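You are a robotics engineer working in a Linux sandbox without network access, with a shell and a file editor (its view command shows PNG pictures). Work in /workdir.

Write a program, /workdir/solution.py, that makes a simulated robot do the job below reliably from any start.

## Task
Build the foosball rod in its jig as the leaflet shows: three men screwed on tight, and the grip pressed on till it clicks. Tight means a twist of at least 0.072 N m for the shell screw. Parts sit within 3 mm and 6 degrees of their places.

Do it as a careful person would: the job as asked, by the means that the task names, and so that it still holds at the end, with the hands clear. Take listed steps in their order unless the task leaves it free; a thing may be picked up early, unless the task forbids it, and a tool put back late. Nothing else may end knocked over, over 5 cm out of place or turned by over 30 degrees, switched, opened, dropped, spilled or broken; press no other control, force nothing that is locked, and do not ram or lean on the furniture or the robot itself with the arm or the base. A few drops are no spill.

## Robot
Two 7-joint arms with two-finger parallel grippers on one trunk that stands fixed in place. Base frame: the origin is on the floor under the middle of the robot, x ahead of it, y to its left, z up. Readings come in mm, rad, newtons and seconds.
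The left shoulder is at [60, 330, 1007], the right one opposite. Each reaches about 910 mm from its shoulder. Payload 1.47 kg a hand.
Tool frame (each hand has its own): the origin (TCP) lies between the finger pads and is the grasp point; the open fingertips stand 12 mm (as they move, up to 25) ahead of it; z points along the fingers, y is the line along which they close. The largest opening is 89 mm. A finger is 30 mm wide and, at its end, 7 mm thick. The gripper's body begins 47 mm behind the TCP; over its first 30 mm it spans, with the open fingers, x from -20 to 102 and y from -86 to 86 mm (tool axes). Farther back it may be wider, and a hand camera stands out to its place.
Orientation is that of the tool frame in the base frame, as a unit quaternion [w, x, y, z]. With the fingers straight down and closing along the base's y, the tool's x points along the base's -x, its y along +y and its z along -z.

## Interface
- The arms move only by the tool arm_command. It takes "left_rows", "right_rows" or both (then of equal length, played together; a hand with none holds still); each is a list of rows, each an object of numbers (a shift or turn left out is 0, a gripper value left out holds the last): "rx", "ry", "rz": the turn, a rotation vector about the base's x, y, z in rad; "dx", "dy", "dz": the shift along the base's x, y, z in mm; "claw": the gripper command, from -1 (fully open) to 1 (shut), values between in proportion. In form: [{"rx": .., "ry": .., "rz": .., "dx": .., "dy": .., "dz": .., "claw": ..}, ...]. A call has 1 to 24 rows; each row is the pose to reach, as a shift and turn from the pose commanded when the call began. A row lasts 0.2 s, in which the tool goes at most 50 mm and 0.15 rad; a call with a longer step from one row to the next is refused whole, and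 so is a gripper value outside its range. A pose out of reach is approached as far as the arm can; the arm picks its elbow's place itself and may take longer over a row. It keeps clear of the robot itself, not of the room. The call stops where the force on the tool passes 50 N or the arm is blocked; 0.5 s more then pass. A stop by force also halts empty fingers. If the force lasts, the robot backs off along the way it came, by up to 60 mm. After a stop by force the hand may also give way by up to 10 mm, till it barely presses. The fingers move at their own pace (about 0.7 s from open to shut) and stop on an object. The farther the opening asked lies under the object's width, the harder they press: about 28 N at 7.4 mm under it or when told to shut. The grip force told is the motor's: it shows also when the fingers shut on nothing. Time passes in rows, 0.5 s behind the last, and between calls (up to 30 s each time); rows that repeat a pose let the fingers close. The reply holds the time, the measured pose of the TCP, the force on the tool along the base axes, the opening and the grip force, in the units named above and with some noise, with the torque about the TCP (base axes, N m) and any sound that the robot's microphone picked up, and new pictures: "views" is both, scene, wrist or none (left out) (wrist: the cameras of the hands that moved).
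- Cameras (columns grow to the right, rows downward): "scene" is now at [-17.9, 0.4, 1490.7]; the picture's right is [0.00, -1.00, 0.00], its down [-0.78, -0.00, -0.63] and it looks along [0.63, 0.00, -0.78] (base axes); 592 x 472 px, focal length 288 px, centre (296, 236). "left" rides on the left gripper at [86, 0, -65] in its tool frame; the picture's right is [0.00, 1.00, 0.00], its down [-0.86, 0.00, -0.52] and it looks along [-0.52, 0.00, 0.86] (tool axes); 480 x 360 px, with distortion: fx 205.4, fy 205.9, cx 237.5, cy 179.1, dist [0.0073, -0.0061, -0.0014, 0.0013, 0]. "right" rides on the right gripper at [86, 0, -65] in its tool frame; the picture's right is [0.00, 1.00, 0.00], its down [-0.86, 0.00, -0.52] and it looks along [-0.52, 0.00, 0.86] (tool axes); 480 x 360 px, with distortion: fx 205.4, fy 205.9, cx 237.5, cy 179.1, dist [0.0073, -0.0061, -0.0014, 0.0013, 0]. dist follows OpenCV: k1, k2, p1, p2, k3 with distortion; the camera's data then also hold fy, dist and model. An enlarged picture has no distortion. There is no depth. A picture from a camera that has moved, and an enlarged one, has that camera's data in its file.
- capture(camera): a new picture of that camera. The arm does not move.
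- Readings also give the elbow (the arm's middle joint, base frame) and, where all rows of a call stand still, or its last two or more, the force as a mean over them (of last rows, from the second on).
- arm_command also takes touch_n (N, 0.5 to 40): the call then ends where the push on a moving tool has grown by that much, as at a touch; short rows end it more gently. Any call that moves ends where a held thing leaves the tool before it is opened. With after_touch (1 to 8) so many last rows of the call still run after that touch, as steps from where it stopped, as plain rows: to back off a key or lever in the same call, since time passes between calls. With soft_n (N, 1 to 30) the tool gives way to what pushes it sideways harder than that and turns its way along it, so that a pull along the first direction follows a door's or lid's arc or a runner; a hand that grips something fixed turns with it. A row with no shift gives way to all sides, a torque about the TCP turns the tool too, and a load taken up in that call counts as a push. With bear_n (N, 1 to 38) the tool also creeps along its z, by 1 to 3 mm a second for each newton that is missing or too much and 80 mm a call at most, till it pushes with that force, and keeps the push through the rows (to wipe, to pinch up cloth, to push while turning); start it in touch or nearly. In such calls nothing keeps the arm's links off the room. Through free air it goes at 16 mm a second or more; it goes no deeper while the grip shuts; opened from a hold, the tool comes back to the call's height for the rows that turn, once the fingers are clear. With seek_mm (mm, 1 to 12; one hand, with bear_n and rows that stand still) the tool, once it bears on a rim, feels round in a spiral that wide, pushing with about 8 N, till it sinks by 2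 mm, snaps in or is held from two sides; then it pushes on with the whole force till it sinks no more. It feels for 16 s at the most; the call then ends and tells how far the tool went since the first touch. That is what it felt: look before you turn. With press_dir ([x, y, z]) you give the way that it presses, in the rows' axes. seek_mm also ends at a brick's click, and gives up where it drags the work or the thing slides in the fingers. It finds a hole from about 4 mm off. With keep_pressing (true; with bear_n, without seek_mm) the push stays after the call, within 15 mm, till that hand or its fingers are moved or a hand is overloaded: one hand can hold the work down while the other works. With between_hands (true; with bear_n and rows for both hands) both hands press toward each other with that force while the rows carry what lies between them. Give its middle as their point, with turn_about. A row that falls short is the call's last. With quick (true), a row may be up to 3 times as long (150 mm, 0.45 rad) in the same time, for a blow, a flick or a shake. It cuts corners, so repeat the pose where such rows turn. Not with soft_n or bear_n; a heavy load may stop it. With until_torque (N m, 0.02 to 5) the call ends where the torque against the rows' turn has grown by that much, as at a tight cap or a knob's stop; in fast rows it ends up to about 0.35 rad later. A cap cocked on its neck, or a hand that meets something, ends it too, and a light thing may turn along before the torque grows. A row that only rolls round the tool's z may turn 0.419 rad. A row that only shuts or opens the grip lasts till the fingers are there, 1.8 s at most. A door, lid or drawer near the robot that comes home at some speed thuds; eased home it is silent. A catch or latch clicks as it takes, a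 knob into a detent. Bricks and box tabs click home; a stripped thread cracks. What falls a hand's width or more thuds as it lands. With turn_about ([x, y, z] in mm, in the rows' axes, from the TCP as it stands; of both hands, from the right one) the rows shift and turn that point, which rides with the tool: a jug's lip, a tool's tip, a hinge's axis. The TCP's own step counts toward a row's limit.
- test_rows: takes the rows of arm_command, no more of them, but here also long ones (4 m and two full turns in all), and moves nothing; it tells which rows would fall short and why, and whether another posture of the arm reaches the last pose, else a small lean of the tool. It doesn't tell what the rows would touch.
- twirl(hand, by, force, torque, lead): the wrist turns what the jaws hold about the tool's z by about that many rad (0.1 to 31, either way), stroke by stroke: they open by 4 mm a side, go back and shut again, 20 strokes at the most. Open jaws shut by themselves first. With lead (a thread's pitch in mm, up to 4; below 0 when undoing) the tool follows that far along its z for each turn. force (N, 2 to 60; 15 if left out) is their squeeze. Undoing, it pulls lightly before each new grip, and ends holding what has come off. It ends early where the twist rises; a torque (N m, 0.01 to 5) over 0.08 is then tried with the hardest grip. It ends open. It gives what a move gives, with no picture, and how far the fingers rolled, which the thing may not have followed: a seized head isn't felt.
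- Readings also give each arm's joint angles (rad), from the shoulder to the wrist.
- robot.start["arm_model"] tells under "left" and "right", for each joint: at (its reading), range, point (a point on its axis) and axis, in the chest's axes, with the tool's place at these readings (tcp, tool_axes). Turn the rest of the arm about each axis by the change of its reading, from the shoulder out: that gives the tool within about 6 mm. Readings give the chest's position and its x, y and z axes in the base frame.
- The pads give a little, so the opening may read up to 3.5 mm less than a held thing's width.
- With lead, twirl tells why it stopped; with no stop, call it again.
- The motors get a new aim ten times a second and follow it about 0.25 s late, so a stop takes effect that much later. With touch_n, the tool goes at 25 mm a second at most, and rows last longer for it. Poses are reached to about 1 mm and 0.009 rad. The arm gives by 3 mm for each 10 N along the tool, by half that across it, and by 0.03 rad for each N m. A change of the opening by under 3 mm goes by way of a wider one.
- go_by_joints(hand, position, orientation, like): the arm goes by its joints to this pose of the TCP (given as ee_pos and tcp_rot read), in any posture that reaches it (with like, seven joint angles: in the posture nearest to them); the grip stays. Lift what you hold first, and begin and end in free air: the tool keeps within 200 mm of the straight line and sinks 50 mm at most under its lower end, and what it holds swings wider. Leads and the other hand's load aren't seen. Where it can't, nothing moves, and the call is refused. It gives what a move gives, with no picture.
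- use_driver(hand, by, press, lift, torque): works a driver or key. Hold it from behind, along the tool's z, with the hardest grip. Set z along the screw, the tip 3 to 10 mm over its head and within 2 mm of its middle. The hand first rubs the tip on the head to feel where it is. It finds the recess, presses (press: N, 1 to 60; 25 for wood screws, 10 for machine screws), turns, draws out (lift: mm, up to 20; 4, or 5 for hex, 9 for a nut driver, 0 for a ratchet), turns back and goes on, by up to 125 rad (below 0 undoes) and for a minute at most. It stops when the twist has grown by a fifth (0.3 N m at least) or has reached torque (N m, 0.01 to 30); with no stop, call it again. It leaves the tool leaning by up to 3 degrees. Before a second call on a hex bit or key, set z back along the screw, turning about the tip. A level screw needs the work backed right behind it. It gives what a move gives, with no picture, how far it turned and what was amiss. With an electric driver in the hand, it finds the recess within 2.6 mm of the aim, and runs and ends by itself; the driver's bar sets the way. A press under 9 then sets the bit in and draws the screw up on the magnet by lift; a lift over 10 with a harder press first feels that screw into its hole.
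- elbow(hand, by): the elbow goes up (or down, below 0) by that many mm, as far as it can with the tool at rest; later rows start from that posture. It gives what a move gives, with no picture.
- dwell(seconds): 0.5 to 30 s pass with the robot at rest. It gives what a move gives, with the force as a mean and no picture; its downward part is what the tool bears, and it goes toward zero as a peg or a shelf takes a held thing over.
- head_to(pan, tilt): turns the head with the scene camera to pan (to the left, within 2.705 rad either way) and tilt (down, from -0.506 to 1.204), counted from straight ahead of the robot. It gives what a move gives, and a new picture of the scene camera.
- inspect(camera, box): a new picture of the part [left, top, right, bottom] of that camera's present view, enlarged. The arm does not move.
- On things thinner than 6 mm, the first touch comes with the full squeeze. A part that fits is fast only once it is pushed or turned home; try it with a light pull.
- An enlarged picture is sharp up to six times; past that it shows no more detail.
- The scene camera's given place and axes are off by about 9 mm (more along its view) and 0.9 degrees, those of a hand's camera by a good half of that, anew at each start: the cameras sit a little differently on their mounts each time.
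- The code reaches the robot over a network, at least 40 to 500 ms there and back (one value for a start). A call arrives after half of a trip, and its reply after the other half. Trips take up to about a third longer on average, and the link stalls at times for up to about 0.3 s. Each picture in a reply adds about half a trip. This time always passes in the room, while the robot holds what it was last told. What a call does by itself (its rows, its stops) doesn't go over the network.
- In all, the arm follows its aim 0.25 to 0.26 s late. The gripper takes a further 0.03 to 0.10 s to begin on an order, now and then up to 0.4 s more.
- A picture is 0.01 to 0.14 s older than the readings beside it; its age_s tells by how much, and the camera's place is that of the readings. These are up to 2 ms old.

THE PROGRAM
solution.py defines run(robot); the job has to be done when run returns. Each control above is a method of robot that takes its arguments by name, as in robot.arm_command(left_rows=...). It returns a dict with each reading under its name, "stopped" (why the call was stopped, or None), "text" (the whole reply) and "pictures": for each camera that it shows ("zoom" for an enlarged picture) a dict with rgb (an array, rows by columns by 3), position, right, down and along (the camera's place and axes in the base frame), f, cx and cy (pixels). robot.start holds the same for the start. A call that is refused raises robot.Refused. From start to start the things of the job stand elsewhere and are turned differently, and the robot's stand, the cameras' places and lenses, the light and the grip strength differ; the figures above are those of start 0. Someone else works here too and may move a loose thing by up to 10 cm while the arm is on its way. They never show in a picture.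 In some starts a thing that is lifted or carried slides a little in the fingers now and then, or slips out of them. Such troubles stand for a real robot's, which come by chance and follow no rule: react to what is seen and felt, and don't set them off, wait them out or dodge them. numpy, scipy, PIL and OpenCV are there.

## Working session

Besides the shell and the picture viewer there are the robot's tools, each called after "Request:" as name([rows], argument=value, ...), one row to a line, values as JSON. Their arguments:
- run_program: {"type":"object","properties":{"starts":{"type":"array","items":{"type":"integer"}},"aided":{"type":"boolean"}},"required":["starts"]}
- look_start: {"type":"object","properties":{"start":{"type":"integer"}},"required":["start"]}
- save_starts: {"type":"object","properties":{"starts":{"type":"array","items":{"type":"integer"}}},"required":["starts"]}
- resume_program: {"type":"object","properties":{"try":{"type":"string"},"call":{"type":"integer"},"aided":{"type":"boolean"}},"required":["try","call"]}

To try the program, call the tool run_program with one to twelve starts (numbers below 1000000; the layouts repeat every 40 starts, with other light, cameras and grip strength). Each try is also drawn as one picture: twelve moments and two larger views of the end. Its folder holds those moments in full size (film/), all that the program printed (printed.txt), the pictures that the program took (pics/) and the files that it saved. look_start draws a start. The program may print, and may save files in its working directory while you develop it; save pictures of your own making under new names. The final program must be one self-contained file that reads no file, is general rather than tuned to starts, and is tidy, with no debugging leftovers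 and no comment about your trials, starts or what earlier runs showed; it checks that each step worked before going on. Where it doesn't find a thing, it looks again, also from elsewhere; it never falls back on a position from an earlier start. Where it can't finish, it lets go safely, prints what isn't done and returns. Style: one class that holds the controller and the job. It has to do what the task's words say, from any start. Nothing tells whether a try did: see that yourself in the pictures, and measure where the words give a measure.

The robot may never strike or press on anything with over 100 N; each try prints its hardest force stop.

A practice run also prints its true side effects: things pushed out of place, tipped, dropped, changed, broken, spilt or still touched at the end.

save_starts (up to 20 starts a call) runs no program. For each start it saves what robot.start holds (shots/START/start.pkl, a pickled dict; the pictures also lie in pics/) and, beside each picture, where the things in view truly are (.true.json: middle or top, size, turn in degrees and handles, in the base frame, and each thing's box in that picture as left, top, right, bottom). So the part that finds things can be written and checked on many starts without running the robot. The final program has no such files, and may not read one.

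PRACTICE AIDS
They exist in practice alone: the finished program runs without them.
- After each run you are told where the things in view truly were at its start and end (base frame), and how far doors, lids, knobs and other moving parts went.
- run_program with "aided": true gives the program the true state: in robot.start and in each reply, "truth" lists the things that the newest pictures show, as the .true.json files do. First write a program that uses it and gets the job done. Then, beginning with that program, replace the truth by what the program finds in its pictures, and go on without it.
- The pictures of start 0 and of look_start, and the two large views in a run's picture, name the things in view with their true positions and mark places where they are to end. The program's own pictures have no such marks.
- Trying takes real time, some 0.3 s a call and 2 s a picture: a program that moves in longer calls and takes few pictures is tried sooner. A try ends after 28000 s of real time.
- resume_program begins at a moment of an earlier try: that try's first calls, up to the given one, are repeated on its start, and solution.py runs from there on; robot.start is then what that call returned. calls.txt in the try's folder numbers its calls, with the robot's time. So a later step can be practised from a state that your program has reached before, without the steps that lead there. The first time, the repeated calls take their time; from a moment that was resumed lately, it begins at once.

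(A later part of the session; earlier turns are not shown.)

```bash
cd /workdir; cat dev/p3_core.py
```

```text
def reach_margin(hand, tool, wrist_flipped=False):
    """How much farther the arm could stretch at this pose of the tool."""
    toward = tool[:3, 3] - WRIST_BACK * tool[:3, 2] - SHOULDER[hand]
    aside = unit(toward - (toward @ tool[:3, 2]) * tool[:3, 2])
    return ARM_REACH - np.linalg.norm(toward + WRIST_ASIDE * (aside if wrist_flipped else -aside))


def raised(hand, tool, lift):
    """The pose lifted, and drawn in where the arm would be too short for that."""
    higher = shifted(tool, UP * lift)
    short = min(reach_margin(hand, tool), 25) - reach_margin(hand, higher)
    return shifted(higher, 1.5 * max(short, 0) * unit((SHOULDER[hand] - tool[:3, 3]) * (1, 1, 0)))


def bearing(hand, tool):
    """The direction from the shoulder to the wrist."""
    x, y, _ = tool[:3, 3] - WRIST_BACK * tool[:3, 2] - SHOULDER[hand]
    return np.arctan2(y, x)


def wrist_twist(hand, tool):
    return wrap(heading_and_lean(tool)[0] - bearing(hand, tool))


def within_reach(hand, tool):
    """The arm gets there with the last joint off its stops and the wrist still bent."""
    toward = unit(tool[:3, 3] - WRIST_BACK * tool[:3, 2] - SHOULDER[hand])
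    margin = reach_margin(hand, tool)
    return (6 < margin < ARM_REACH - 170 and abs(wrist_twist(hand, tool)) < 2.65
            and np.arcsin(toward @ tool[:3, 2]) < np.interp(margin, (0, 100, 300), (0.85, 0.5, 0.15)))


def grasp_options(thing, square):
    """Ways to grip a resting thing: cost, tool pose and the width between the fingers.

    Square ones hold it as it has to be held to be fitted or used.
    """
    yaw, floor = yaw_of(thing.pose), apply(thing.pose, CLOUDS[thing.kind])[:, 2].min()
    headings, rolls, pitches = (yaw, yaw + np.pi), (0, 0.1, -0.1), np.linspace(-0.6, 0.6, 9)
    depth, least, lift, aside = 12.0, 3.5, 1.5, 0.0
    if thing.kind == "screw":
        spots, rolls, depth, least, lift = [(0, (24, 0, 0), 2 * HEAD_RADIUS)], [0], 6.0, 4.0, 1.0
        if is_standing(thing.pose):
            headings = np.arange(24) * np.pi / 12
        elif square:  # with the fingers' lower corner, so that the hand can stand it up
            headings, pitches, least, lift, aside = [yaw + np.pi], (0.9, 1.0), 2.0, 0.5, 12.0
        else:
            pitches, least = [0], 2.0
    elif thing.kind == "driver":
        spots, rolls = [(0, (-58, 0, 0), HANDLE_WIDTH)], np.linspace(-0.45, 0.45, 7)
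        if square:
            headings, pitches = [yaw + np.pi], [-0.2]
    elif thing.kind == "grip":
        spots = [(abs(x + 15) / 40, (x, 0, 0), GRIP_WIDTH) for x in (-15, 0, -30, 15, 30)[:3 if square else 5]]
        rolls = np.linspace(-0.48, 0.48, 9)
        if square:
            headings, pitches = [yaw + np.pi], np.linspace(-0.3, 0.3, 7)
    else:
        top, least = SHELL_THICK * (thing.kind == "front"), 1.0
        spots = [(abs(x + 5) / 40, (x, 0, top), 32.0) for x in (-5, -15, 5, -25)]
        spots += [(2.0, (32.4, 0, top), 22.0), (2.0, (-50, 0, top), 19.0)]
        if square:
            headings, rolls, pitches = [yaw], [0], (0, 0.12, -0.12)
            spots = [(0, (-26, 0, top), 32.0)]
            if thing.kind == "back":
                spots, lift = [(abs(x + 2) / 40, (x, 0, top), 32.0) for x in (-2, -14)], 4.8
    for (cost, point, width), heading, pitch, roll in product(spots, headings, pitches, rolls):
        rotation = tool_axes(heading) @ turn((0, pitch, 0)) @ turn((roll, 0, 0))
        tool = pose(apply(thing.pose, point) + rotation @ (aside, 0, depth - finger_reach(width)), rotation)
        tips = corners((-15, 15), np.array([-1, 1]) * (width / 2 + 11), [finger_reach(width)])
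        back = max(floor + lift - apply(tool, tips)[:, 2].min(), 0) / -rotation[2, 2]
        if depth - back >= least:
            yield cost + 3 * abs(pitch) + 5 * abs(roll), tool @ pose((0, 0, -back)), width


def held_as(thing, tool):
    """The thing's pose in the tool's frame; a grip rolls its flats against the pads."""
    in_hand = inverse(tool) @ thing.pose
    if thing.kind in ("grip", "driver"):
        in_hand = in_hand @ pose((0, 0, 0), turn((np.arctan(in_hand[1, 2] / in_hand[1, 1]), 0, 0)))
    return in_hand


def driving_pose(in_hand, tip, azimuth):
    """The tool's pose that holds the screwdriver upright on a point, the fingers pointing to azimuth."""
    x, y, _ = STANDING.T @ in_hand[2, :3]
    rotation = turn(UP * (azimuth - np.arctan2(y, x))) @ STANDING.T
    return pose(tip - rotation @ DRIVER_TIP, rotation) @ inverse(in_hand)


def outward(hand, point):
    return np.arctan2(*(point - SHOULDER[hand])[1::-1])


def azimuth_of(tool):
    return np.arctan2(tool[1, 2], tool[0, 2])


def driving_span(hand, head):
    """How far the hand can circle round a screw to either side."""
    return max((span for span in np.arange(0.5, 1.12, 0.05) if reach_margin(
        hand, driving_pose(DRIVER_IN_HAND, head + UP * 10, outward(hand, head) + span), True) > 8), default=0.0)


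def cheapest(plans):
    return min(filter(None, plans), key=lambda plan: plan.cost, default=None)


class Trouble(Exception):
    """A step has not worked."""


class OutOfReach(Trouble):
    """An arm has fallen short of a pose."""


class RodBuilder:
    """The controller and the job."""

    def __init__(self, robot):
        self.robot = robot
        self.readings = dict(robot.start)
        self.cameras = dict(robot.start["pictures"])
        self.mounts = {}
        for hand in HANDS:
            view = make_view(self.cameras[hand])
            self.mounts[hand] = inverse(self.tool(hand)) @ pose(view.position, view.axes)
        self.mount_error = {camera: np.zeros(6) for camera in CAMERAS}
        self.sightings = []
        self.jig = None
        self.things = []
        self.clutter = np.zeros((0, 3))
        self.held = {hand: None for hand in HANDS}
        self.failed_grasps = []
        self.driver_home = None
        self.heard = ""

    # ---------------------------------------------------------------- readings

    def call(self, control, **arguments):
        reply = getattr(self.robot, control)(**arguments)
        self.readings.update(reply)
        self.heard += reply.get("heard", "")
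        return reply

    def tool(self, hand):
        w, x, y, z = self.readings[hand + "_tcp_rot"]
        return pose(self.readings[hand + "_ee_pos"], Rotation.from_quat([x, y, z, w]).as_matrix())

    def opening(self, hand):
        return self.readings[hand + "_gripper_width"]

    def force(self, hand):
        return np.array(self.readings[hand + "_contact_force"])

    def in_jig(self, point):
        return apply(inverse(self.jig), point)

    # ------------------------------------------------------------------ motion

    def path(self, hand, goal):
        """The poses on the way to a goal, by share of the way, and the turn that it takes."""
        start = self.tool(hand)
        (heading, lean), (end_heading, end_lean) = heading_and_lean(start), heading_and_lean(goal)
        twist = SIDE[hand] * self.readings[hand + "_joint angles"][6]
        twist += wrap(wrist_twist(hand, start) - twist)
        change = wrap(end_heading - heading)
        if abs(change) > 0.5:
            change = wrist_twist(hand, goal) - twist + bearing(hand, goal) - bearing(hand, start)

        def at(share):
            return pose(start[:3, 3] + share * (goal[:3, 3] - start[:3, 3]),
                        tool_axes(heading + share * change, lean + share * (end_lean - lean)))

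        return at, np.hypot(change, 1.3 * np.linalg.norm(end_lean - lean))

    def move(self, goals, step=40.0, hold=0, opening=None, **options):
        """Moves the hands together in straight lines; gives why they stopped early, or None."""
        paths = {hand: self.path(hand, goal) for hand, goal in goals.items()}
        count = max(max(angle / 0.13, np.linalg.norm(at(1)[:3, 3] - at(0)[:3, 3]) / step)
                    for at, angle in paths.values())
        shares = np.r_[np.linspace(0, 1, int(count) + 2), np.ones(hold)]
        for first in range(0, len(shares) - 1, 22):
            rows = {hand + "_rows": [make_row(at(shares[first]), at(share), opening)
                                     for share in shares[first + 1:first + 23]]
                    for hand, (at, _) in paths.items()}
            stopped = self.call("arm_command", **rows, **options)["stopped"]
            if stopped:
                return stopped
        return None

    def go(self, goals, **options):
        """A move through free air, which has to arrive."""
        for _ in range(3):
            stopped = self.move(goals, **options)
            self.check_load()
            if stopped and "force" in stopped:
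                raise Trouble("a hand met something on its way")
            if all(gap(self.tool(hand), goal) < 5 for hand, goal in goals.items()):
                return
        raise OutOfReach("a pose is out of reach")

    def swing_to(self, hand, goal, wrist_bend=None):
        """Goes by the joints, which also brings the elbow back up."""
        margins, margin = (0, 160, 330, 450), reach_margin(hand, goal)
        shoulder, elbow = (np.interp(margin, margins, angles)
                           for angles in ((1.1, 0.43, -0.06, -0.5), (0.7, 1.89, 2.56, 2.9)))
        like = [-SIDE[hand] * bearing(hand, goal), shoulder, 0, elbow, 0,
                wrist_bend or np.pi - shoulder - elbow, SIDE[hand] * wrist_twist(hand, goal)]
        x, y, z, w = Rotation.from_matrix(goal[:3, :3]).as_quat().tolist()
        try:
            self.call("go_by_joints", hand=hand, position=goal[:3, 3].tolist(), orientation=[w, x, y, z],
                      like=[float(angle) for angle in like])
        except self.robot.Refused:
            pass
        self.check_load()
        if gap(self.tool(hand), goal) > 10:
            self.go({hand: goal})

    def follow(self, hand, poses, **options):
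        """Passes through poses that lie no more than a row apart."""
        start = self.tool(hand)
        return self.call("arm_command", **{hand + "_rows": [make_row(start, at) for at in poses]}, **options)["stopped"]

    def above(self, hand, tool, level):
        """The pose lifted until all that the hand carries is over a level."""
        return raised(hand, tool, max(level - self.lowest(hand, tool), 0.0))

    def rise(self, hand, level):
        goal = self.above(hand, self.tool(hand), level)
        if gap(goal, self.tool(hand)) > 3:
            self.go({hand: goal}, step=30)

    def travel(self, hand, goal, opening=None, alone=True):
        """Up, across over whatever stands in between, and down to the goal."""
        other = HANDS[hand == "left"]
        if alone:
            self.park(other)
        level = self.top_between(self.tool(hand)[:3, 3], goal[:3, 3]) + 12
        if self.held[hand] or gap(self.tool(hand), goal) < 110:
            try:
                self.rise(hand, level)
                self.go({hand: self.above(hand, goal, level)}, opening=opening, hold=1)
                if gap(self.tool(hand), goal) > 3:
                    self.go({hand: goal}, step=15, hold=1)
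                return
            except OutOfReach:
                pass
        self.rise(hand, level + SWING_SAG)
        self.swing_to(hand, self.above(hand, goal, level + SWING_SAG))
        self.go({hand: goal}, step=25, opening=opening, hold=1)

    def park(self, *hands):
        for hand in hands:
            goal = pose(PARKING[hand], tool_axes(SIDE[hand] * np.pi / 2))
            if gap(self.tool(hand), goal) > 20:
                self.rise(hand, self.top_between(self.tool(hand)[:3, 3], PARKING[hand]) + 12 + SWING_SAG)
                self.swing_to(hand, goal)

    def lowest(self, hand, tool):
        points = np.vstack([box_corners(box) for box in finger_boxes(30.0)[:2]])
        if self.held[hand]:
            points = np.vstack([points, apply(self.held[hand].in_hand, CLOUDS[self.held[hand].kind])])
        return apply(tool, points)[:, 2].min()

    def top_between(self, start, end):
        if self.jig is None:
            return -np.inf
        points = self.obstacles()
        way = (end - start)[:2]
        share = np.clip((points[:, :2] - start[:2]) @ way / max(way @ way, 1e-9), 0, 1)
        near = np.linalg.norm(points[:, :2] - start[:2] - np.outer(share, way), axis=1) < 110
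        near &= points[:, 2] < self.jig[2, 3] + 60
        return points[near, 2].max(initial=self.jig[2, 3] + 15)

    def obstacles(self, but=None):
        held = [but, *self.held.values()]
        return np.vstack([apply(self.jig, FIXTURE_CLOUD), self.clutter] + [
            apply(thing.pose, CLOUDS[thing.kind]) for thing in self.things
            if not any(thing is other for other in held)])

    def check_load(self):
        for hand, thing in self.held.items():
            if thing and self.opening(hand) < thing.gripped_width - 3.5:
                self.held[hand] = None
                raise Trouble(f"the {NAMES[thing.kind]} slipped out of the {hand} hand")

    # ----------------------------------------------------------------- looking

    def aim(self, camera):
        """The camera's view as it stands now, without taking a picture."""
        picture = dict(self.cameras[camera])
        if camera in HANDS:
            place = self.tool(camera) @ self.mounts[camera]
            picture.update(zip(("right", "down", "along", "position"), place[:3].T))
        return make_view(picture, self.mount_error[camera])

    def enlarge(self, camera, middle, zoom):
        size = np.array(self.cameras[camera]["rgb"].shape[1::-1])
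        half = size / 2 / np.clip(zoom, 1, 6)
        middle = np.clip(middle, half, size - half)
        box = np.clip(np.round([*(middle - half), *(middle + half)]), 0, [*size, *size])
        picture = self.call("inspect", camera=camera, box=box.tolist())["pictures"]["zoom"]
        view = make_view(picture, self.mount_error[camera])
        if camera in HANDS:
            view.hidden = [apply(self.tool(camera), box_corners(box + FINGER_MARGIN))
                           for box in finger_boxes(self.opening(camera))]
        return view

    def look(self, camera, points):
        """An enlarged picture that holds these points."""
        view = self.aim(camera)
        size = np.array(view.rgb.shape[1::-1])
        pixels = np.clip(project(view, points), 0, size)
        low, high = pixels.min(0), pixels.max(0)
        return self.enlarge(camera, (low + high) / 2, (size / np.maximum(high - low, 1)).min())

    # ------------------------------------------------------------- calibration

    def sight_label(self, camera, index, window):
        frame = self.jig @ pose(LABELS[index])
        half = np.array(LABEL_SIZE) / 2 + window
        if not in_picture(self.aim(camera), project(self.aim(camera), frame[:3, 3]), 20):
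            return False
        view = self.look(camera, apply(frame, corners(*np.c_[-half, half], [0])))
        pixel = find_label(view, frame, window, 0.4 if camera == "scene" else 0.15)
        if pixel is not None:
            self.sightings.append((camera, {**view.picture, "rgb": None}, index, pixel))
            self.adjust()
        return pixel is not None

    def adjust(self):
        """Fits the jig's pose and the cameras' mounting errors to all sightings of its labels."""
        spread = np.array([5.0, 5.0, 5.0, 0.008, 0.008, 0.008])

        def misses(values):
            jig, errors = flat(values[:3], values[3]), dict(zip(CAMERAS, values[4:].reshape(3, 6)))
            result = [errors[camera] / spread / (1.5 if camera == "scene" else 1) for camera in CAMERAS]
            result.append([(values[2] - USUAL_HEIGHT) / 40, values[3]])
            for camera, picture, index, pixel in self.sightings:
                view, label = make_view(picture, errors[camera]), apply(jig, LABELS[index])
                miss = (project(view, label) - pixel) / 0.6
                result.append(miss / (1 + (miss / 4) ** 2) ** 0.25)
            return np.concatenate(result)

        first = np.r_[self.jig[:3, 3], yaw_of(self.jig), np.ravel([self.mount_error[c] for c in CAMERAS])]
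        values = least_squares(misses, first, x_scale=np.r_[3, 3, 3, 0.006, np.tile(spread, 3)]).x
        self.jig = flat(values[:3], values[3])
        self.mount_error = dict(zip(CAMERAS, values[4:].reshape(3, 6)))

    def turn_head(self, pan, tilt):
        self.cameras["scene"] = self.call("head_to", pan=pan, tilt=tilt)["pictures"]["scene"]

    def locate_jig(self):
        for pan, tilt in ((0.0, 0.85), (0.4, 0.85), (-0.4, 0.85), (0.0, 0.6)):
            self.turn_head(pan, tilt)
            self.jig, self.sightings = find_jig(self.aim("scene"), USUAL_HEIGHT), []
            if self.jig is not None and sum(self.sight_label("scene", i, 45) for i in (1, 0, 2)) >= 2:
                return
        self.jig = None
        raise Trouble("the jig is not to be seen")

    def calibrate(self, hand):
        """Looks at two of the jig's labels from all round, to learn how the hand's camera sits."""
        pair = (1, 1 + int(SIDE[hand]))
        middle = apply(self.jig, LABELS[list(pair)].mean(0))
        heading, count = outward(hand, middle), 0
        for index, (twist, lean, distance) in enumerate((
                (2.3, 0, 240), (0.8, 0.35, 170), (-0.8, -0.35, 260), (-2.3, 0, 170),
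                (-1.5, 0.3, 220), (0, 0, 170), (1.5, -0.3, 220))):
            rotation = tool_axes(heading - SIDE[hand] * twist, turn(UP * heading)[:, 0] * lean)
            tool = pose(middle - rotation @ apply(self.mounts[hand], (0, 0, distance)), rotation)
            if within_reach(hand, tool):
                self.travel(hand, tool)
                self.call("dwell", seconds=0.5)
                for label in pair:
                    count += self.sight_label(hand, label, np.interp(count, (0, 1, 4), (35, 22, 8)))
            if index >= 3 and count >= 7:
                return
        raise Trouble(f"the {hand} camera does not find the jig's labels")

    def table_views(self):
        """The whole table in enlarged pictures of the scene camera."""
        view = self.aim("scene")
        pixels = project(view, apply(self.jig, corners(*TABLE, [-PLATE_THICK])))
        size = np.array(view.rgb.shape[1::-1])
        low, high = np.clip(pixels.min(0) - 4, 0, size), np.clip(pixels.max(0) + 4, 0, size)
        zoom = min(size[1] / (high[1] - low[1]), 4.5)
        width = size[0] / zoom
        count = int(np.ceil((high[0] - low[0] - 12) / (width - 12)))
        return [self.enlarge("scene", (column, (low[1] + high[1]) / 2), zoom)
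                for column in np.linspace(low[0] + width / 2, high[0] - width / 2, count)]
```

```bash
cd /workdir; sed -n 55,172p dev/p2_models.py
```

```text
def make_model(parts, covers=(), marks=(), real=None, channel=redness, contrast=7.0, spacing=1.5, slack=0.4):
    """parts give the outline, covers only hide it, marks are light patches on the upper face."""
    return Record(parts=list(parts), covers=list(covers), marks=list(marks), channel=channel,
                  contrast=contrast, spacing=spacing, slack=slack,
                  real=real or (lambda points: np.ones(len(points), bool)))


def off_groove(points):
    return (np.abs(points[:, 0]) > 9.5) | (np.abs(points[:, 2]) > 9.5)


def filled(points, step=3.0):
    """A cloud that covers the surface of a convex body."""
    hull = ConvexHull(points)
    cloud = []
    for a, b, c in points[hull.simplices]:
        count = int(max(np.linalg.norm(b - a), np.linalg.norm(c - a), np.linalg.norm(c - b)) / step) + 1
        i, j = np.nonzero(np.add.outer(np.arange(count + 1), np.arange(count + 1)) <= count)
        cloud.append(a + np.outer(i / count, b - a) + np.outer(j / count, c - a))
    cloud = np.vstack(cloud)
    return cloud[np.unique(np.round(cloud / step * 1.5), axis=0, return_index=True)[1]]


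FRONT, BACK = half_man(1), half_man(-1)
STRIPE = np.array([(x, y, SHELL_THICK + 0.1) for x, y in ((0.9, -14.6), (8.1, -14.6), (8.1, 14.6), (0.9, 14.6))])
PEG = np.vstack([np.c_[ring(2.5, 8) + (16, 0), np.full(8, z)] for z in (0, 6)])
OCTAGON = GRIP_WIDTH / 2 / np.cos(np.pi / 8)
GRIP = lathe([(-55, OCTAGON - 2), (-53, OCTAGON), (53, OCTAGON), (55, OCTAGON - 2)], 8, np.pi / 8)
SCREW_HEAD = lathe([(22, HEAD_RADIUS), (24.7, HEAD_RADIUS), (26, 3.4)])
SCREW_SHANK = lathe([(0, 2.0), (0.6, SHANK_RADIUS), (22, SHANK_RADIUS)])
ROD = lathe([(-450, ROD_RADIUS), (450, ROD_RADIUS)], 12)
BUMPER = lathe([(415, 11.5), (440, 11.5)], 24)
DRIVER_TIP, HANDLE_WIDTH = np.array([103.0, 0.0, 0.0]), 33.0
BLADE_END = [(88, 3), (99, 2.5), (103, 0.6)]
DRIVER = [lathe([(-102, 6), (-100, 12), (-96, 15.5), (-90, 16.6), (-60, 16.6), (-42, 15.8), (-20, 12.6)], 24),
          lathe([(-20, 12.6), (-9, 13.8), (-4, 12.6), (-1, 9.5), (0, 5)], 24),
          lathe([(0, 3), *BLADE_END], 12)]
BODIES = {"back": BACK + [PEG], "front": FRONT, "grip": [GRIP], "screw": [SCREW_HEAD, SCREW_SHANK],
          "rod": [ROD, BUMPER], "driver": DRIVER}
CLOUDS = {kind: np.vstack([filled(part, 6.0 if kind == "rod" else 3.0) for part in parts])
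          for kind, parts in BODIES.items()}
FIXTURE_BODIES = [corners(x, y, (-PLATE_THICK, top)) for x, y, top in FIXTURES]
FIXTURE_CLOUD = np.vstack([filled(body, 5.0) for body in FIXTURE_BODIES])
LEAFLET = np.array([(x, y, z) for x, z in ((0, 0), (145, 0), (145, 268)) for y in (-213, 213)], float)
LEAFLET_CLOUD = filled(LEAFLET, 9.0)
MODELS = {
    "back": make_model(BACK[:3], [BACK[3], PEG], real=off_groove),
    "front": make_model(FRONT[:3], [FRONT[3]], [STRIPE], real=off_groove),
    "grip": make_model([GRIP]),
    "far screw": make_model([SCREW_HEAD, SCREW_SHANK], channel=whiteness, contrast=8.0, spacing=0.8),
    "screw": make_model([SCREW_HEAD, SCREW_SHANK], channel=colours_of, contrast=8.0, spacing=0.8),
    "shank": make_model([SCREW_SHANK], [SCREW_HEAD], channel=colours_of, contrast=8.0, spacing=0.8),
    "driver": make_model(DRIVER, channel=colours_of, contrast=6.0, slack=1.0),
    "blade": make_model([lathe([(55, 3), *BLADE_END], 16)], [lathe([(0, 3), (55, 3)], 16)],
                        channel=colours_of, contrast=2.5, spacing=0.8),
    "bumper": make_model([BUMPER, lathe([(440, ROD_RADIUS), (449, ROD_RADIUS), (450, 7)], 24)],
                         [lathe([(300, ROD_RADIUS), (415, ROD_RADIUS)], 24)], channel=colours_of, contrast=6.0),
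}
IN_HAND = {  # the model that shows how a thing sits in the fingers, how freely and how far it may have moved
    "screw": ("shank", (0.5, 0.6, 0.8, 0.001, 0.03, 0.03), 4),
    "driver": ("driver", (0.7, 0.8, 2.0, 0.001, 0.03, 0.015), 4),
    **{kind: (kind, (3, 0.3, 2, 0.005, 0.1, 0.005), 8) for kind in ("back", "front", "grip")},
}
STANDING = turn((0, -np.pi / 2, 0))
LYING = pose((0, 0, 0), turn((0, -0.09, 0)))
TIP_DOWN = pose((0, 0, 0), turn((0, 0.07, 0)))
DRIVER_IN_HAND = pose((-55.9, 0, 28.2), turn((0, np.pi + 0.27, 0)))
RESTING_HEIGHT = {"back": SHELL_THICK, "front": 0.0, "grip": GRIP_WIDTH / 2, "driver": 13.0}


def middle_of(thing):
    return apply(thing.pose, CLOUDS[thing.kind].mean(0))


def is_standing(place):
    return place[2, 0] > 0.9


# ------------------------------------------------------------------- the robot

HANDS = ("left", "right")
SIDE = {"left": 1.0, "right": -1.0}
CAMERAS = HANDS + ("scene",)
SHOULDER = {hand: np.array([60.0, 330.0 * SIDE[hand], 1007.0]) for hand in HANDS}
PARKING = {hand: np.array([300.0, 560.0 * SIDE[hand], 1060.0]) for hand in HANDS}
FULL_OPENING = 89.0
SWING_SAG = 50.0
FINGER_MARGIN = np.array([[-1.0], [1.0]])
WRIST_BACK, WRIST_ASIDE, ARM_REACH = 247.0, 76.0, 637.0


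def make_row(start, goal, opening=None):
    values = np.r_[goal[:3, 3] - start[:3, 3], turn_vector(goal[:3, :3] @ start[:3, :3].T)]
    row = dict(zip(("dx", "dy", "dz", "rx", "ry", "rz"), values.tolist()))
    if opening is not None:
        row["claw"] = float(1 - 2 * opening / FULL_OPENING)
    return row


def finger_reach(opening):
    """How far the fingertips stand ahead of the TCP."""
    return np.interp(opening, [0, 16, 32, 45, 60, 75, 89], [24.6, 25.3, 24.8, 23.7, 21.3, 17.5, 12.4])


def finger_boxes(opening):
    """Low and high corners of the boxes that hold the fingers, in the tool's frame."""
    tip, inner = finger_reach(opening), opening / 2
    boxes = []
    for width, thick, start, end in ((15, 7, 0, 38), (9, 13, 8, 38), (12, 24, 34, 75)):
        for side in (-1, 1):
            y = sorted((side * inner, side * (inner + thick)))
            boxes.append(((-width, y[0], tip - end), (width, y[1], tip - start)))
    return np.array(boxes, float)


def hand_boxes(opening):
    body = [((-22, -60, -80), (22, 60, -40)), ((-45, -45, -260), (45, 45, -75)),
```

```bash
cd /workdir; sed -n 1,360p dev/p4_job.py
```

```text
    # ------------------------------------------------------------ what is where

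    def support(self, point):
        """The height of the plate or the table under a point."""
        x, y, _ = self.in_jig(point)
        on_plate = PLATE[0][0] < x < PLATE[0][1] and PLATE[1][0] < y < PLATE[1][1]
        return self.jig[2, 3] - (0 if on_plate else PLATE_THICK)

    def loose(self, *kinds):
        return [thing for thing in self.things if thing.kind in kinds and not thing.done]

    def known_bodies(self):
        return [body for thing in self.things for body in bodies_of(thing.kind, thing.pose)]

    def recognise(self, views, frame, half, covered=()):
        """Adds the things that the views show round a frame's origin and that are not known yet."""
        def add(found):
            self.things += [thing for thing in found if all(
                np.linalg.norm(middle_of(thing) - middle_of(other)) > (9 if other.kind == "screw" else 20)
                for other in self.things)]

        if not self.loose("driver"):
            add(find_drivers(views, frame, half, self.support))
        add(find_red_parts(views, frame, half, self.support))
        labels = [apply(self.jig, label + corners((-7, 7), (-15, 15), [0])) for label in LABELS]
        add(find_screws(views, frame, half, self.support, self.known_bodies() + labels + list(covered)))

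    def survey(self):
        """Finds all that lies loose on the table."""
        self.park(*HANDS)
        views = self.table_views()
        table = shifted(self.jig, -UP * PLATE_THICK)
        self.things = [thing for thing in self.things if thing.done]
        if not any(thing.kind == "rod" for thing in self.things):
            self.things.append(Record(kind="rod", pose=self.jig @ flat(ROD_ON_REST, np.pi / 2), done=False))
        leaflet = find_leaflet(views, table)
        covered = [] if leaflet is None else [apply(leaflet, LEAFLET)]
        self.recognise(views, table @ pose((*np.mean(TABLE, 1), 0)), np.ptp(TABLE, axis=1) / 2, covered)
        fixtures = [apply(self.jig, body) for body in FIXTURE_BODIES]
        self.clutter = find_clutter(views, table, self.known_bodies() + fixtures + covered)
        if leaflet is not None:
            self.clutter = np.vstack([self.clutter, apply(leaflet, LEAFLET_CLOUD)])

    def view_from(self, point, facing, distance):
        """Brings a hand's camera in front of a point of a surface; gives that hand, or None."""
        obstacles, options = self.obstacles(), []
        for hand, twist, pitch in product(HANDS, np.linspace(-2.4, 2.4, 13), np.linspace(-0.25, 1.25, 7)):
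            rotation = tool_axes(outward(hand, point) + twist) @ turn((0, pitch, 0))
            tool = pose(point - rotation @ apply(self.mounts[hand], (0, 0, distance)), rotation)
            frontal = -facing @ rotation @ self.mounts[hand][:3, 2]
            if frontal > 0.35 and within_reach(hand, tool):
                options.append((0.1 * abs(twist) + 0.8 * abs(pitch) - frontal, hand, tool))
        for _, hand, tool in sorted(options, key=lambda option: option[0]):
            if self.clearance(tool, 45, obstacles) > 9:
                self.travel(hand, tool, 45)
                return hand
        return None

    def find(self, kind):
        """The loose things of a kind. Where none is known, the head looks again, then the hands do."""
        if not self.loose(kind):
            self.survey()
        for x, y in product((100, -85), (140, -140, 435, -435)):
            frame, half = self.jig @ pose((x, y, -PLATE_THICK)), np.array([115, 175])
            hand = not self.loose(kind) and self.view_from(frame[:3, 3], UP, 290)
            if hand:
                self.recognise([self.look(hand, apply(frame, corners(*np.c_[-half, half], [0])))], frame, half)
        if not self.loose(kind):
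            raise Trouble(f"no loose {NAMES[kind]} is to be seen")
        return self.loose(kind)

    def refit(self, hand, kind, guess, freedom, margin):
        """The pose of a thing that the hand's camera sees near a guess, and how much of it was seen."""
        points = apply(guess, np.vstack(MODELS[kind].parts))
        view = self.look(hand, (points[:, None] + corners(*[(-margin, margin)] * 2, [0])).reshape(-1, 3))
        if self.held[hand] and gap(self.held_pose(hand), guess) > 1:
            view.hidden += bodies_of(self.held[hand].kind, self.held_pose(hand))
        reaches = [reach for reach in (16, 8, 4, 2, 1, 0.7) if reach <= margin]
        place, share = fit_outline([view], MODELS[kind], guess, freedom, reaches)
        return Record(pose=place, share=share, view=view)

    def look_closely(self, hand, thing):
        """Corrects the pose of a resting thing, which may lie askew on something; gives the view."""
        standing = thing.kind == "screw" and is_standing(thing.pose)
        freedom = (0.3, 6, 6, 0.001, 0.001, 0.001) if standing else (6, 6, 0.3, 0.003, 0.003, 0.1)
        seen = self.refit(hand, thing.kind, thing.pose, freedom, 12)
        if seen.share < 0.9 and thing.kind in ("back", "front"):
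            place, share = fit_outline([seen.view], MODELS[thing.kind], seen.pose, (6, 6, 8, 0.15, 0.15, 0.1), (8, 4, 2, 1))
            if share > seen.share + 0.08:
                seen.pose, seen.share = place, share
        if seen.share < 0.6:
            raise Trouble(f"the {NAMES[thing.kind]} is not where it was")
        thing.pose = seen.pose
        return seen.view

    # ---------------------------------------------------------------- planning

    def clearance(self, tool, opening, obstacles):
        near = obstacles[np.linalg.norm(obstacles - tool[:3, 3], axis=1) < 260]
        boxes, points = hand_boxes(opening), apply(inverse(tool), near)
        inside = np.all((points > boxes[:, 0].min(0) - 10) & (points < boxes[:, 1].max(0) + 10), 1)
        return box_clearance(boxes, points[inside])

    def plan(self, thing, goals=None, square=True, hands=HANDS, obstacles=None):
        """The best grasp that lifts a thing from where it rests and sets it at one of the goals, or None.

        A goal is a cost and a pose; without goals the thing is only to be lifted.
        """
        goals = [(0, thing.pose)] if goals is None else goals
        obstacles, options = self.obstacles(but=thing) if obstacles is None else obstacles, []
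        for cost, tool, width in grasp_options(thing, square):
            cost += sum(max(3 - gap(tool, failed) / 50, 1) for failed in self.failed_grasps
                        if np.linalg.norm((tool - failed)[:3, 3]) < 25)
            for hand in hands:
                if within_reach(hand, tool):
                    in_hand = held_as(thing, tool)
                    for extra, goal in goals:
                        end = goal @ inverse(in_hand)
                        if within_reach(hand, end):
                            strain = sum(0.15 * abs(wrist_twist(hand, at)) + max(25 - reach_margin(hand, at), 0) / 25
                                         for at in (tool, end))
                            options.append((cost + extra + strain, hand, tool, width, goal, end))
        best = None
        for cost, hand, tool, width, goal, end in sorted(options, key=lambda option: option[0]):
            if best and cost >= best.cost:
                break
            for play in (14.0, 7.0):
                room = self.clearance(tool, width + play, obstacles)
                total = cost + max(6 - room, 0) / 3 + (14 - play) / 10
                if room > 0.5 and not (best and total >= best.cost) and self.clearance(
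                        shifted(end, UP * 12 * square), width + 7, obstacles) > 0.5:
                    best = Record(cost=total, hand=hand, thing=thing, grasp=inverse(thing.pose) @ tool,
                                  width=width, opening=width + play, goal=goal)
        return best

    def free_spots(self, thing):
        """Resting poses with room all round and off the rod's line, those on the plate or nearby first."""
        obstacles = self.obstacles(but=thing)
        height = self.in_jig(thing.pose[:3, 3])[2] + self.jig[2, 3] - self.support(thing.pose[:3, 3])
        spots = [(-58, y + 17 * way, 0, way * np.pi / 2) for y, way in product((-95, 95), (-1, 1))
                 if thing.kind in ("back", "front")]
        yaws = (np.pi / 2,) if thing.kind == "grip" else np.arange(4) * np.pi / 2
        spots += sorted(product(range(-170, 200, 15), range(-570, 600, 30), [-PLATE_THICK], yaws),
                        key=lambda spot: np.linalg.norm(self.in_jig(middle_of(thing)) - spot[:3]))
        trees = {z: cKDTree(obstacles[obstacles[:, 2] > self.jig[2, 3] + z + 1][:, :2]) for z in (0, -PLATE_THICK)}
        lean = pose((0, 0, 0), turn(-UP * yaw_of(thing.pose)) @ thing.pose[:3, :3]) if thing.kind == "screw" else (
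            TIP_DOWN if thing.kind == "driver" else pose())
        for x, y, z, yaw in spots:
            spot = self.jig @ flat((x, y, z + RESTING_HEIGHT.get(thing.kind, height + PLATE_THICK)), yaw) @ lean
            points = apply(spot, CLOUDS[thing.kind][::7])
            across, along, _ = self.in_jig(points).T
            if (np.abs(across).min() > (45 if z else 30) and across.min() > TABLE[0][0] + 10
                    and np.abs(along).max() < TABLE[1][1] - 15 and trees[z].query(points[:, :2])[0].min() > 14):
                yield spot

    # ---------------------------------------------------------------- handling

    def set_opening(self, opening, *hands):
        self.call("arm_command", **{hand + "_rows": [make_row(pose(), pose(), opening)] for hand in hands})

    def nudge(self, hand, shift, step=5.0, **options):
        """A straight shift from the pose last commanded, without a turn."""
        count = min(int(np.linalg.norm(shift) / step) + 1, 24)
        rows = [make_row(pose(), pose(np.multiply(shift, (i + 1) / count))) for i in range(count)]
        return self.call("arm_command", **{hand + "_rows": rows}, **options)["stopped"]

    def settle(self, hand, goal, tolerance, point=(0, 0, 25), axes=(1, 1, 0.5)):
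        """Corrects the pose until a point of the tool is where it should be."""
        for attempt in range(10):
            tool = self.tool(hand)
            error = apply(goal, point) - apply(tool, point)
            twist = turn_vector(goal[:3, :3] @ tool[:3, :3].T)
            askew = np.abs(twist).max() > 0.007 + 0.001 * attempt
            if np.linalg.norm(error * axes) < tolerance * (1 + attempt / 10) and not askew:
                return
            if self.force(hand) @ unit(error) < -6:
                return
            rotation = turn(0.6 * twist * askew)
            shift = 0.7 * error - (rotation - np.eye(3)) @ tool[:3, :3] @ point
            self.call("arm_command", **{hand + "_rows": [make_row(pose(), pose(shift, rotation))] * 2})

    def pick(self, plan):
        hand, thing = plan.hand, plan.thing
        self.failed_grasps.append(thing.pose @ plan.grasp)
        self.travel(hand, raised(hand, thing.pose @ plan.grasp, 50), plan.opening)
        self.look_closely(hand, thing)
        tool = thing.pose @ plan.grasp
        self.go({hand: shifted(tool, UP * 18)}, step=20)
        self.settle(hand, shifted(tool, UP * 18), 1.0)
        touched = self.nudge(hand, tool[:3, 3] + UP * 2 - self.tool(hand)[:3, 3], touch_n=4)
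        if gap(self.tool(hand), tool) > 5:
            self.nudge(hand, UP * 30, step=10)
            raise Trouble(f"the fingers landed on something at the {NAMES[thing.kind]}")
        if not touched:
            self.settle(hand, tool, 0.6, axes=(0.7, 0.7, 1))
        self.set_opening(0, hand)
        if not -3.5 < self.opening(hand) - plan.width < 3:
            raise Trouble(f"the fingers did not get the {NAMES[thing.kind]}")
        self.failed_grasps.pop()
        thing.in_hand = pose(apply(inverse(self.tool(hand)), thing.pose[:3, 3]) * (1, 0, 1), held_as(thing, tool)[:3, :3])
        thing.gripped_width, self.held[hand] = self.opening(hand), thing
        if thing.kind == "driver" and self.driver_home is None:
            self.driver_home = thing.pose
        self.nudge(hand, UP * 25, step=10)
        self.check_load()

    def held_pose(self, hand):
        return self.tool(hand) @ self.held[hand].in_hand

    def carry(self, hand, place):
        self.travel(hand, place @ inverse(self.held[hand].in_hand))

    def look_in_hand(self, hand):
        thing = self.held[hand]
        model, freedom, margin = IN_HAND[thing.kind]
        seen = self.refit(hand, model, self.held_pose(hand), freedom, margin)
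        if seen.share < 0.6:
            raise Trouble(f"the {NAMES[thing.kind]} has shifted in the fingers")
        thing.in_hand = inverse(self.tool(hand)) @ seen.pose

    def let_go(self, hand, play=7.0):
        thing = self.held[hand]
        thing.pose, self.held[hand] = self.held_pose(hand), None
        self.set_opening(thing.gripped_width + 1 + play, hand)
        self.nudge(hand, UP * 45, step=10)

    def put_down(self, hand, place):
        thing = self.held[hand]
        self.carry(hand, shifted(place, UP * 12))
        self.nudge(hand, -UP * 18, step=3, touch_n=2.5)
        self.let_go(hand)
        thing.pose = place
        if place is self.driver_home:
            self.driver_home = None

    def set_aside(self, things, **use):
        """Moves one of the things to a spot from where it can be taken up for a use, as given to plan."""
        plans = []
        for thing in things:
            obstacles = self.obstacles(but=thing)
            onward = ((self.plan(Record(kind=thing.kind, pose=spot), obstacles=obstacles, **use), spot)
                      for spot in self.free_spots(thing))
            spots = list(islice(((plan.cost, spot) for plan, spot in onward if plan), 12))
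            plans.append(self.plan(thing, spots, False))
        plan = cheapest(plans)
        if plan is None:
            raise Trouble(f"the {NAMES[things[0].kind]} cannot be gripped where it lies")
        self.pick(plan)
        self.put_down(plan.hand, plan.goal)

    def fetch(self, kind, **use):
        """Takes up a thing for a use, with a change of grip or of hand if need be."""
        for _ in range(2):
            plan = cheapest(self.plan(thing, **use) for thing in self.find(kind))
            if plan:
                self.pick(plan)
                return plan
            self.set_aside(self.loose(kind), **use)
        raise Trouble(f"no {NAMES[kind]} can be taken up")

    def slide_in(self, hand, place, way, rim, point=(0, 0, 0)):
        """Brings the held part to its place along a direction; where it lands on a rim, it tries beside."""
        thing = self.held[hand]
        goal = place @ inverse(thing.in_hand)

        def push(length, force):
            self.nudge(hand, way * length, step=1.5, touch_n=force)
            self.check_load()
            return way @ (goal - self.tool(hand))[:3, 3]

        self.go({hand: shifted(goal, -way * (rim + 3))}, step=10)
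        for offset in PECKS @ np.linalg.svd(way[None])[2][1:]:
            self.settle(hand, shifted(goal, offset - way * (rim + 2.5)), 0.4,
                        apply(thing.in_hand, point), 1 - 0.6 * np.abs(way))
            short = push(rim + 5, 3)
            if 0.4 * rim < short < rim - 1:
                short = push(short + 2, 6)
            if short < rim / 2:
                return
            self.nudge(hand, -way * (rim + 3 - short))
        self.nudge(hand, -way * 10)
        raise Trouble(f"the {NAMES[thing.kind]} does not slide into its place")

    def feel_height(self, hand, point, force, opening=0.0):
        """Lowers the fingertips on a spot; gives how much higher than the point they met something."""
        tool = pose(point + UP * finger_reach(opening), self.tool(hand)[:3, :3])
        tool = shifted(tool, UP * (point[2] - self.lowest(hand, tool) + 0.25))
        self.go({hand: shifted(tool, UP * 16)}, opening=opening, hold=3)
        self.nudge(hand, -UP * 24, step=2, touch_n=force)
        height = self.tool(hand)[2, 3] - tool[2, 3]
        self.nudge(hand, UP * 30, step=15)
        return height

    # ------------------------------------------------------------------ shells

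    def home(self, nest):
        return self.jig @ pose((0, nest, SHELL_THICK))

    def tuck_in(self, hand, home):
        """Dips a corner of the held back shell into its nest, slides it to the rails and levels it."""
        axes = home[:3, :3]
        tilted = home @ pose(NEST_CORNER, turn(NEST_TILT)) @ pose(-NEST_CORNER) @ inverse(self.held[hand].in_hand)
        for inset in (2.5, 4.0, 2.5, 5.0):
            start = shifted(tilted, axes @ (-inset - 0.5, -inset, 6))
            self.go({hand: start}, step=10)
            self.settle(hand, start, 0.8)
            self.nudge(hand, -UP * 9, step=1.5, touch_n=2.5)
            if (self.tool(hand) - tilted)[2, 3] < 2.4:
                for axis in (1, 0):
                    self.nudge(hand, axes[:, axis] * 9, step=1, touch_n=3)
                rows = [make_row(pose(), pose(axes @ (0.6, 0.6, 0), turn(axes @ NEST_TILT * -share)))
                        for share in np.linspace(0, 1, 7)]
                corner = apply(self.held_pose(hand), NEST_CORNER) - self.tool(hand)[:3, 3]
                self.call("arm_command", **{hand + "_rows": rows}, turn_about=corner.tolist(), touch_n=8)
                self.nudge(hand, -UP * 8, step=1, touch_n=5)
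                self.check_load()
                if (self.held_pose(hand) - home)[2, 3] < 2.0:
                    return
            self.nudge(hand, UP * 8, step=3)
        raise Trouble("the back shell does not sink into its nest")

    def seat_shell(self, kind, nest):
        home = self.home(nest)
        taken = cKDTree(apply(home, CLOUDS[kind]))
        for thing in self.loose("back", "front", "grip", "screw"):
            if taken.query(apply(thing.pose, CLOUDS[thing.kind]))[0].min() < 12:
                self.set_aside([thing], goals=self.goals_of(thing.kind))
        plan = self.fetch(kind, goals=[(0, home)])
        hand, shell = plan.hand, plan.thing
        self.carry(hand, shifted(home, UP * 30 + self.jig[:3, 1] * 65 * (-np.sign(nest) or SIDE[hand])))
        self.look_in_hand(hand)
        self.go({hand: shifted(home, UP * 30) @ inverse(shell.in_hand)})
        if kind == "back":
            self.tuck_in(hand, home)
        else:
            self.slide_in(hand, home, -UP, 6.0)
        self.let_go(hand)
        seen = self.refit(hand, kind, home, (2, 2, 2, 0.1, 0.1, 0.05), 8)
        error = inverse(home) @ seen.pose
        if (seen.share < 0.6 or np.abs(error[:2, 3]).max() > 3 or np.abs(turn_vector(error[:3, :3])).max() > 0.06
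                or kind == "front" and self.feel_height(hand, apply(home, (-2, 0, SHELL_THICK)), 10) > 2.0):
            shell.pose = flat(seen.pose[:3, 3], yaw_of(seen.pose))
            self.set_aside([shell], goals=[(0, home)])
            raise Trouble(f"the {NAMES[kind]} did not lie flat in its place")
        shell.pose, shell.done = home, True

    # --------------------------------------------------------------------- rod

    def rod_home(self):
        return self.jig @ flat((0, STOP_FACE - ROD_LENGTH / 2, SHELL_THICK), np.pi / 2)

    def goals_of(self, kind):
        if kind == "grip":
            return [(0, self.rod_home() @ pose((-(ROD_LENGTH + GRIP_LENGTH) / 2 - 10, 0, 0)))]
        if kind == "screw":
            return self.screw_goals(NESTS[1])
        return [(0, self.home(nest)) for nest in NESTS]

    def make_room(self):
```

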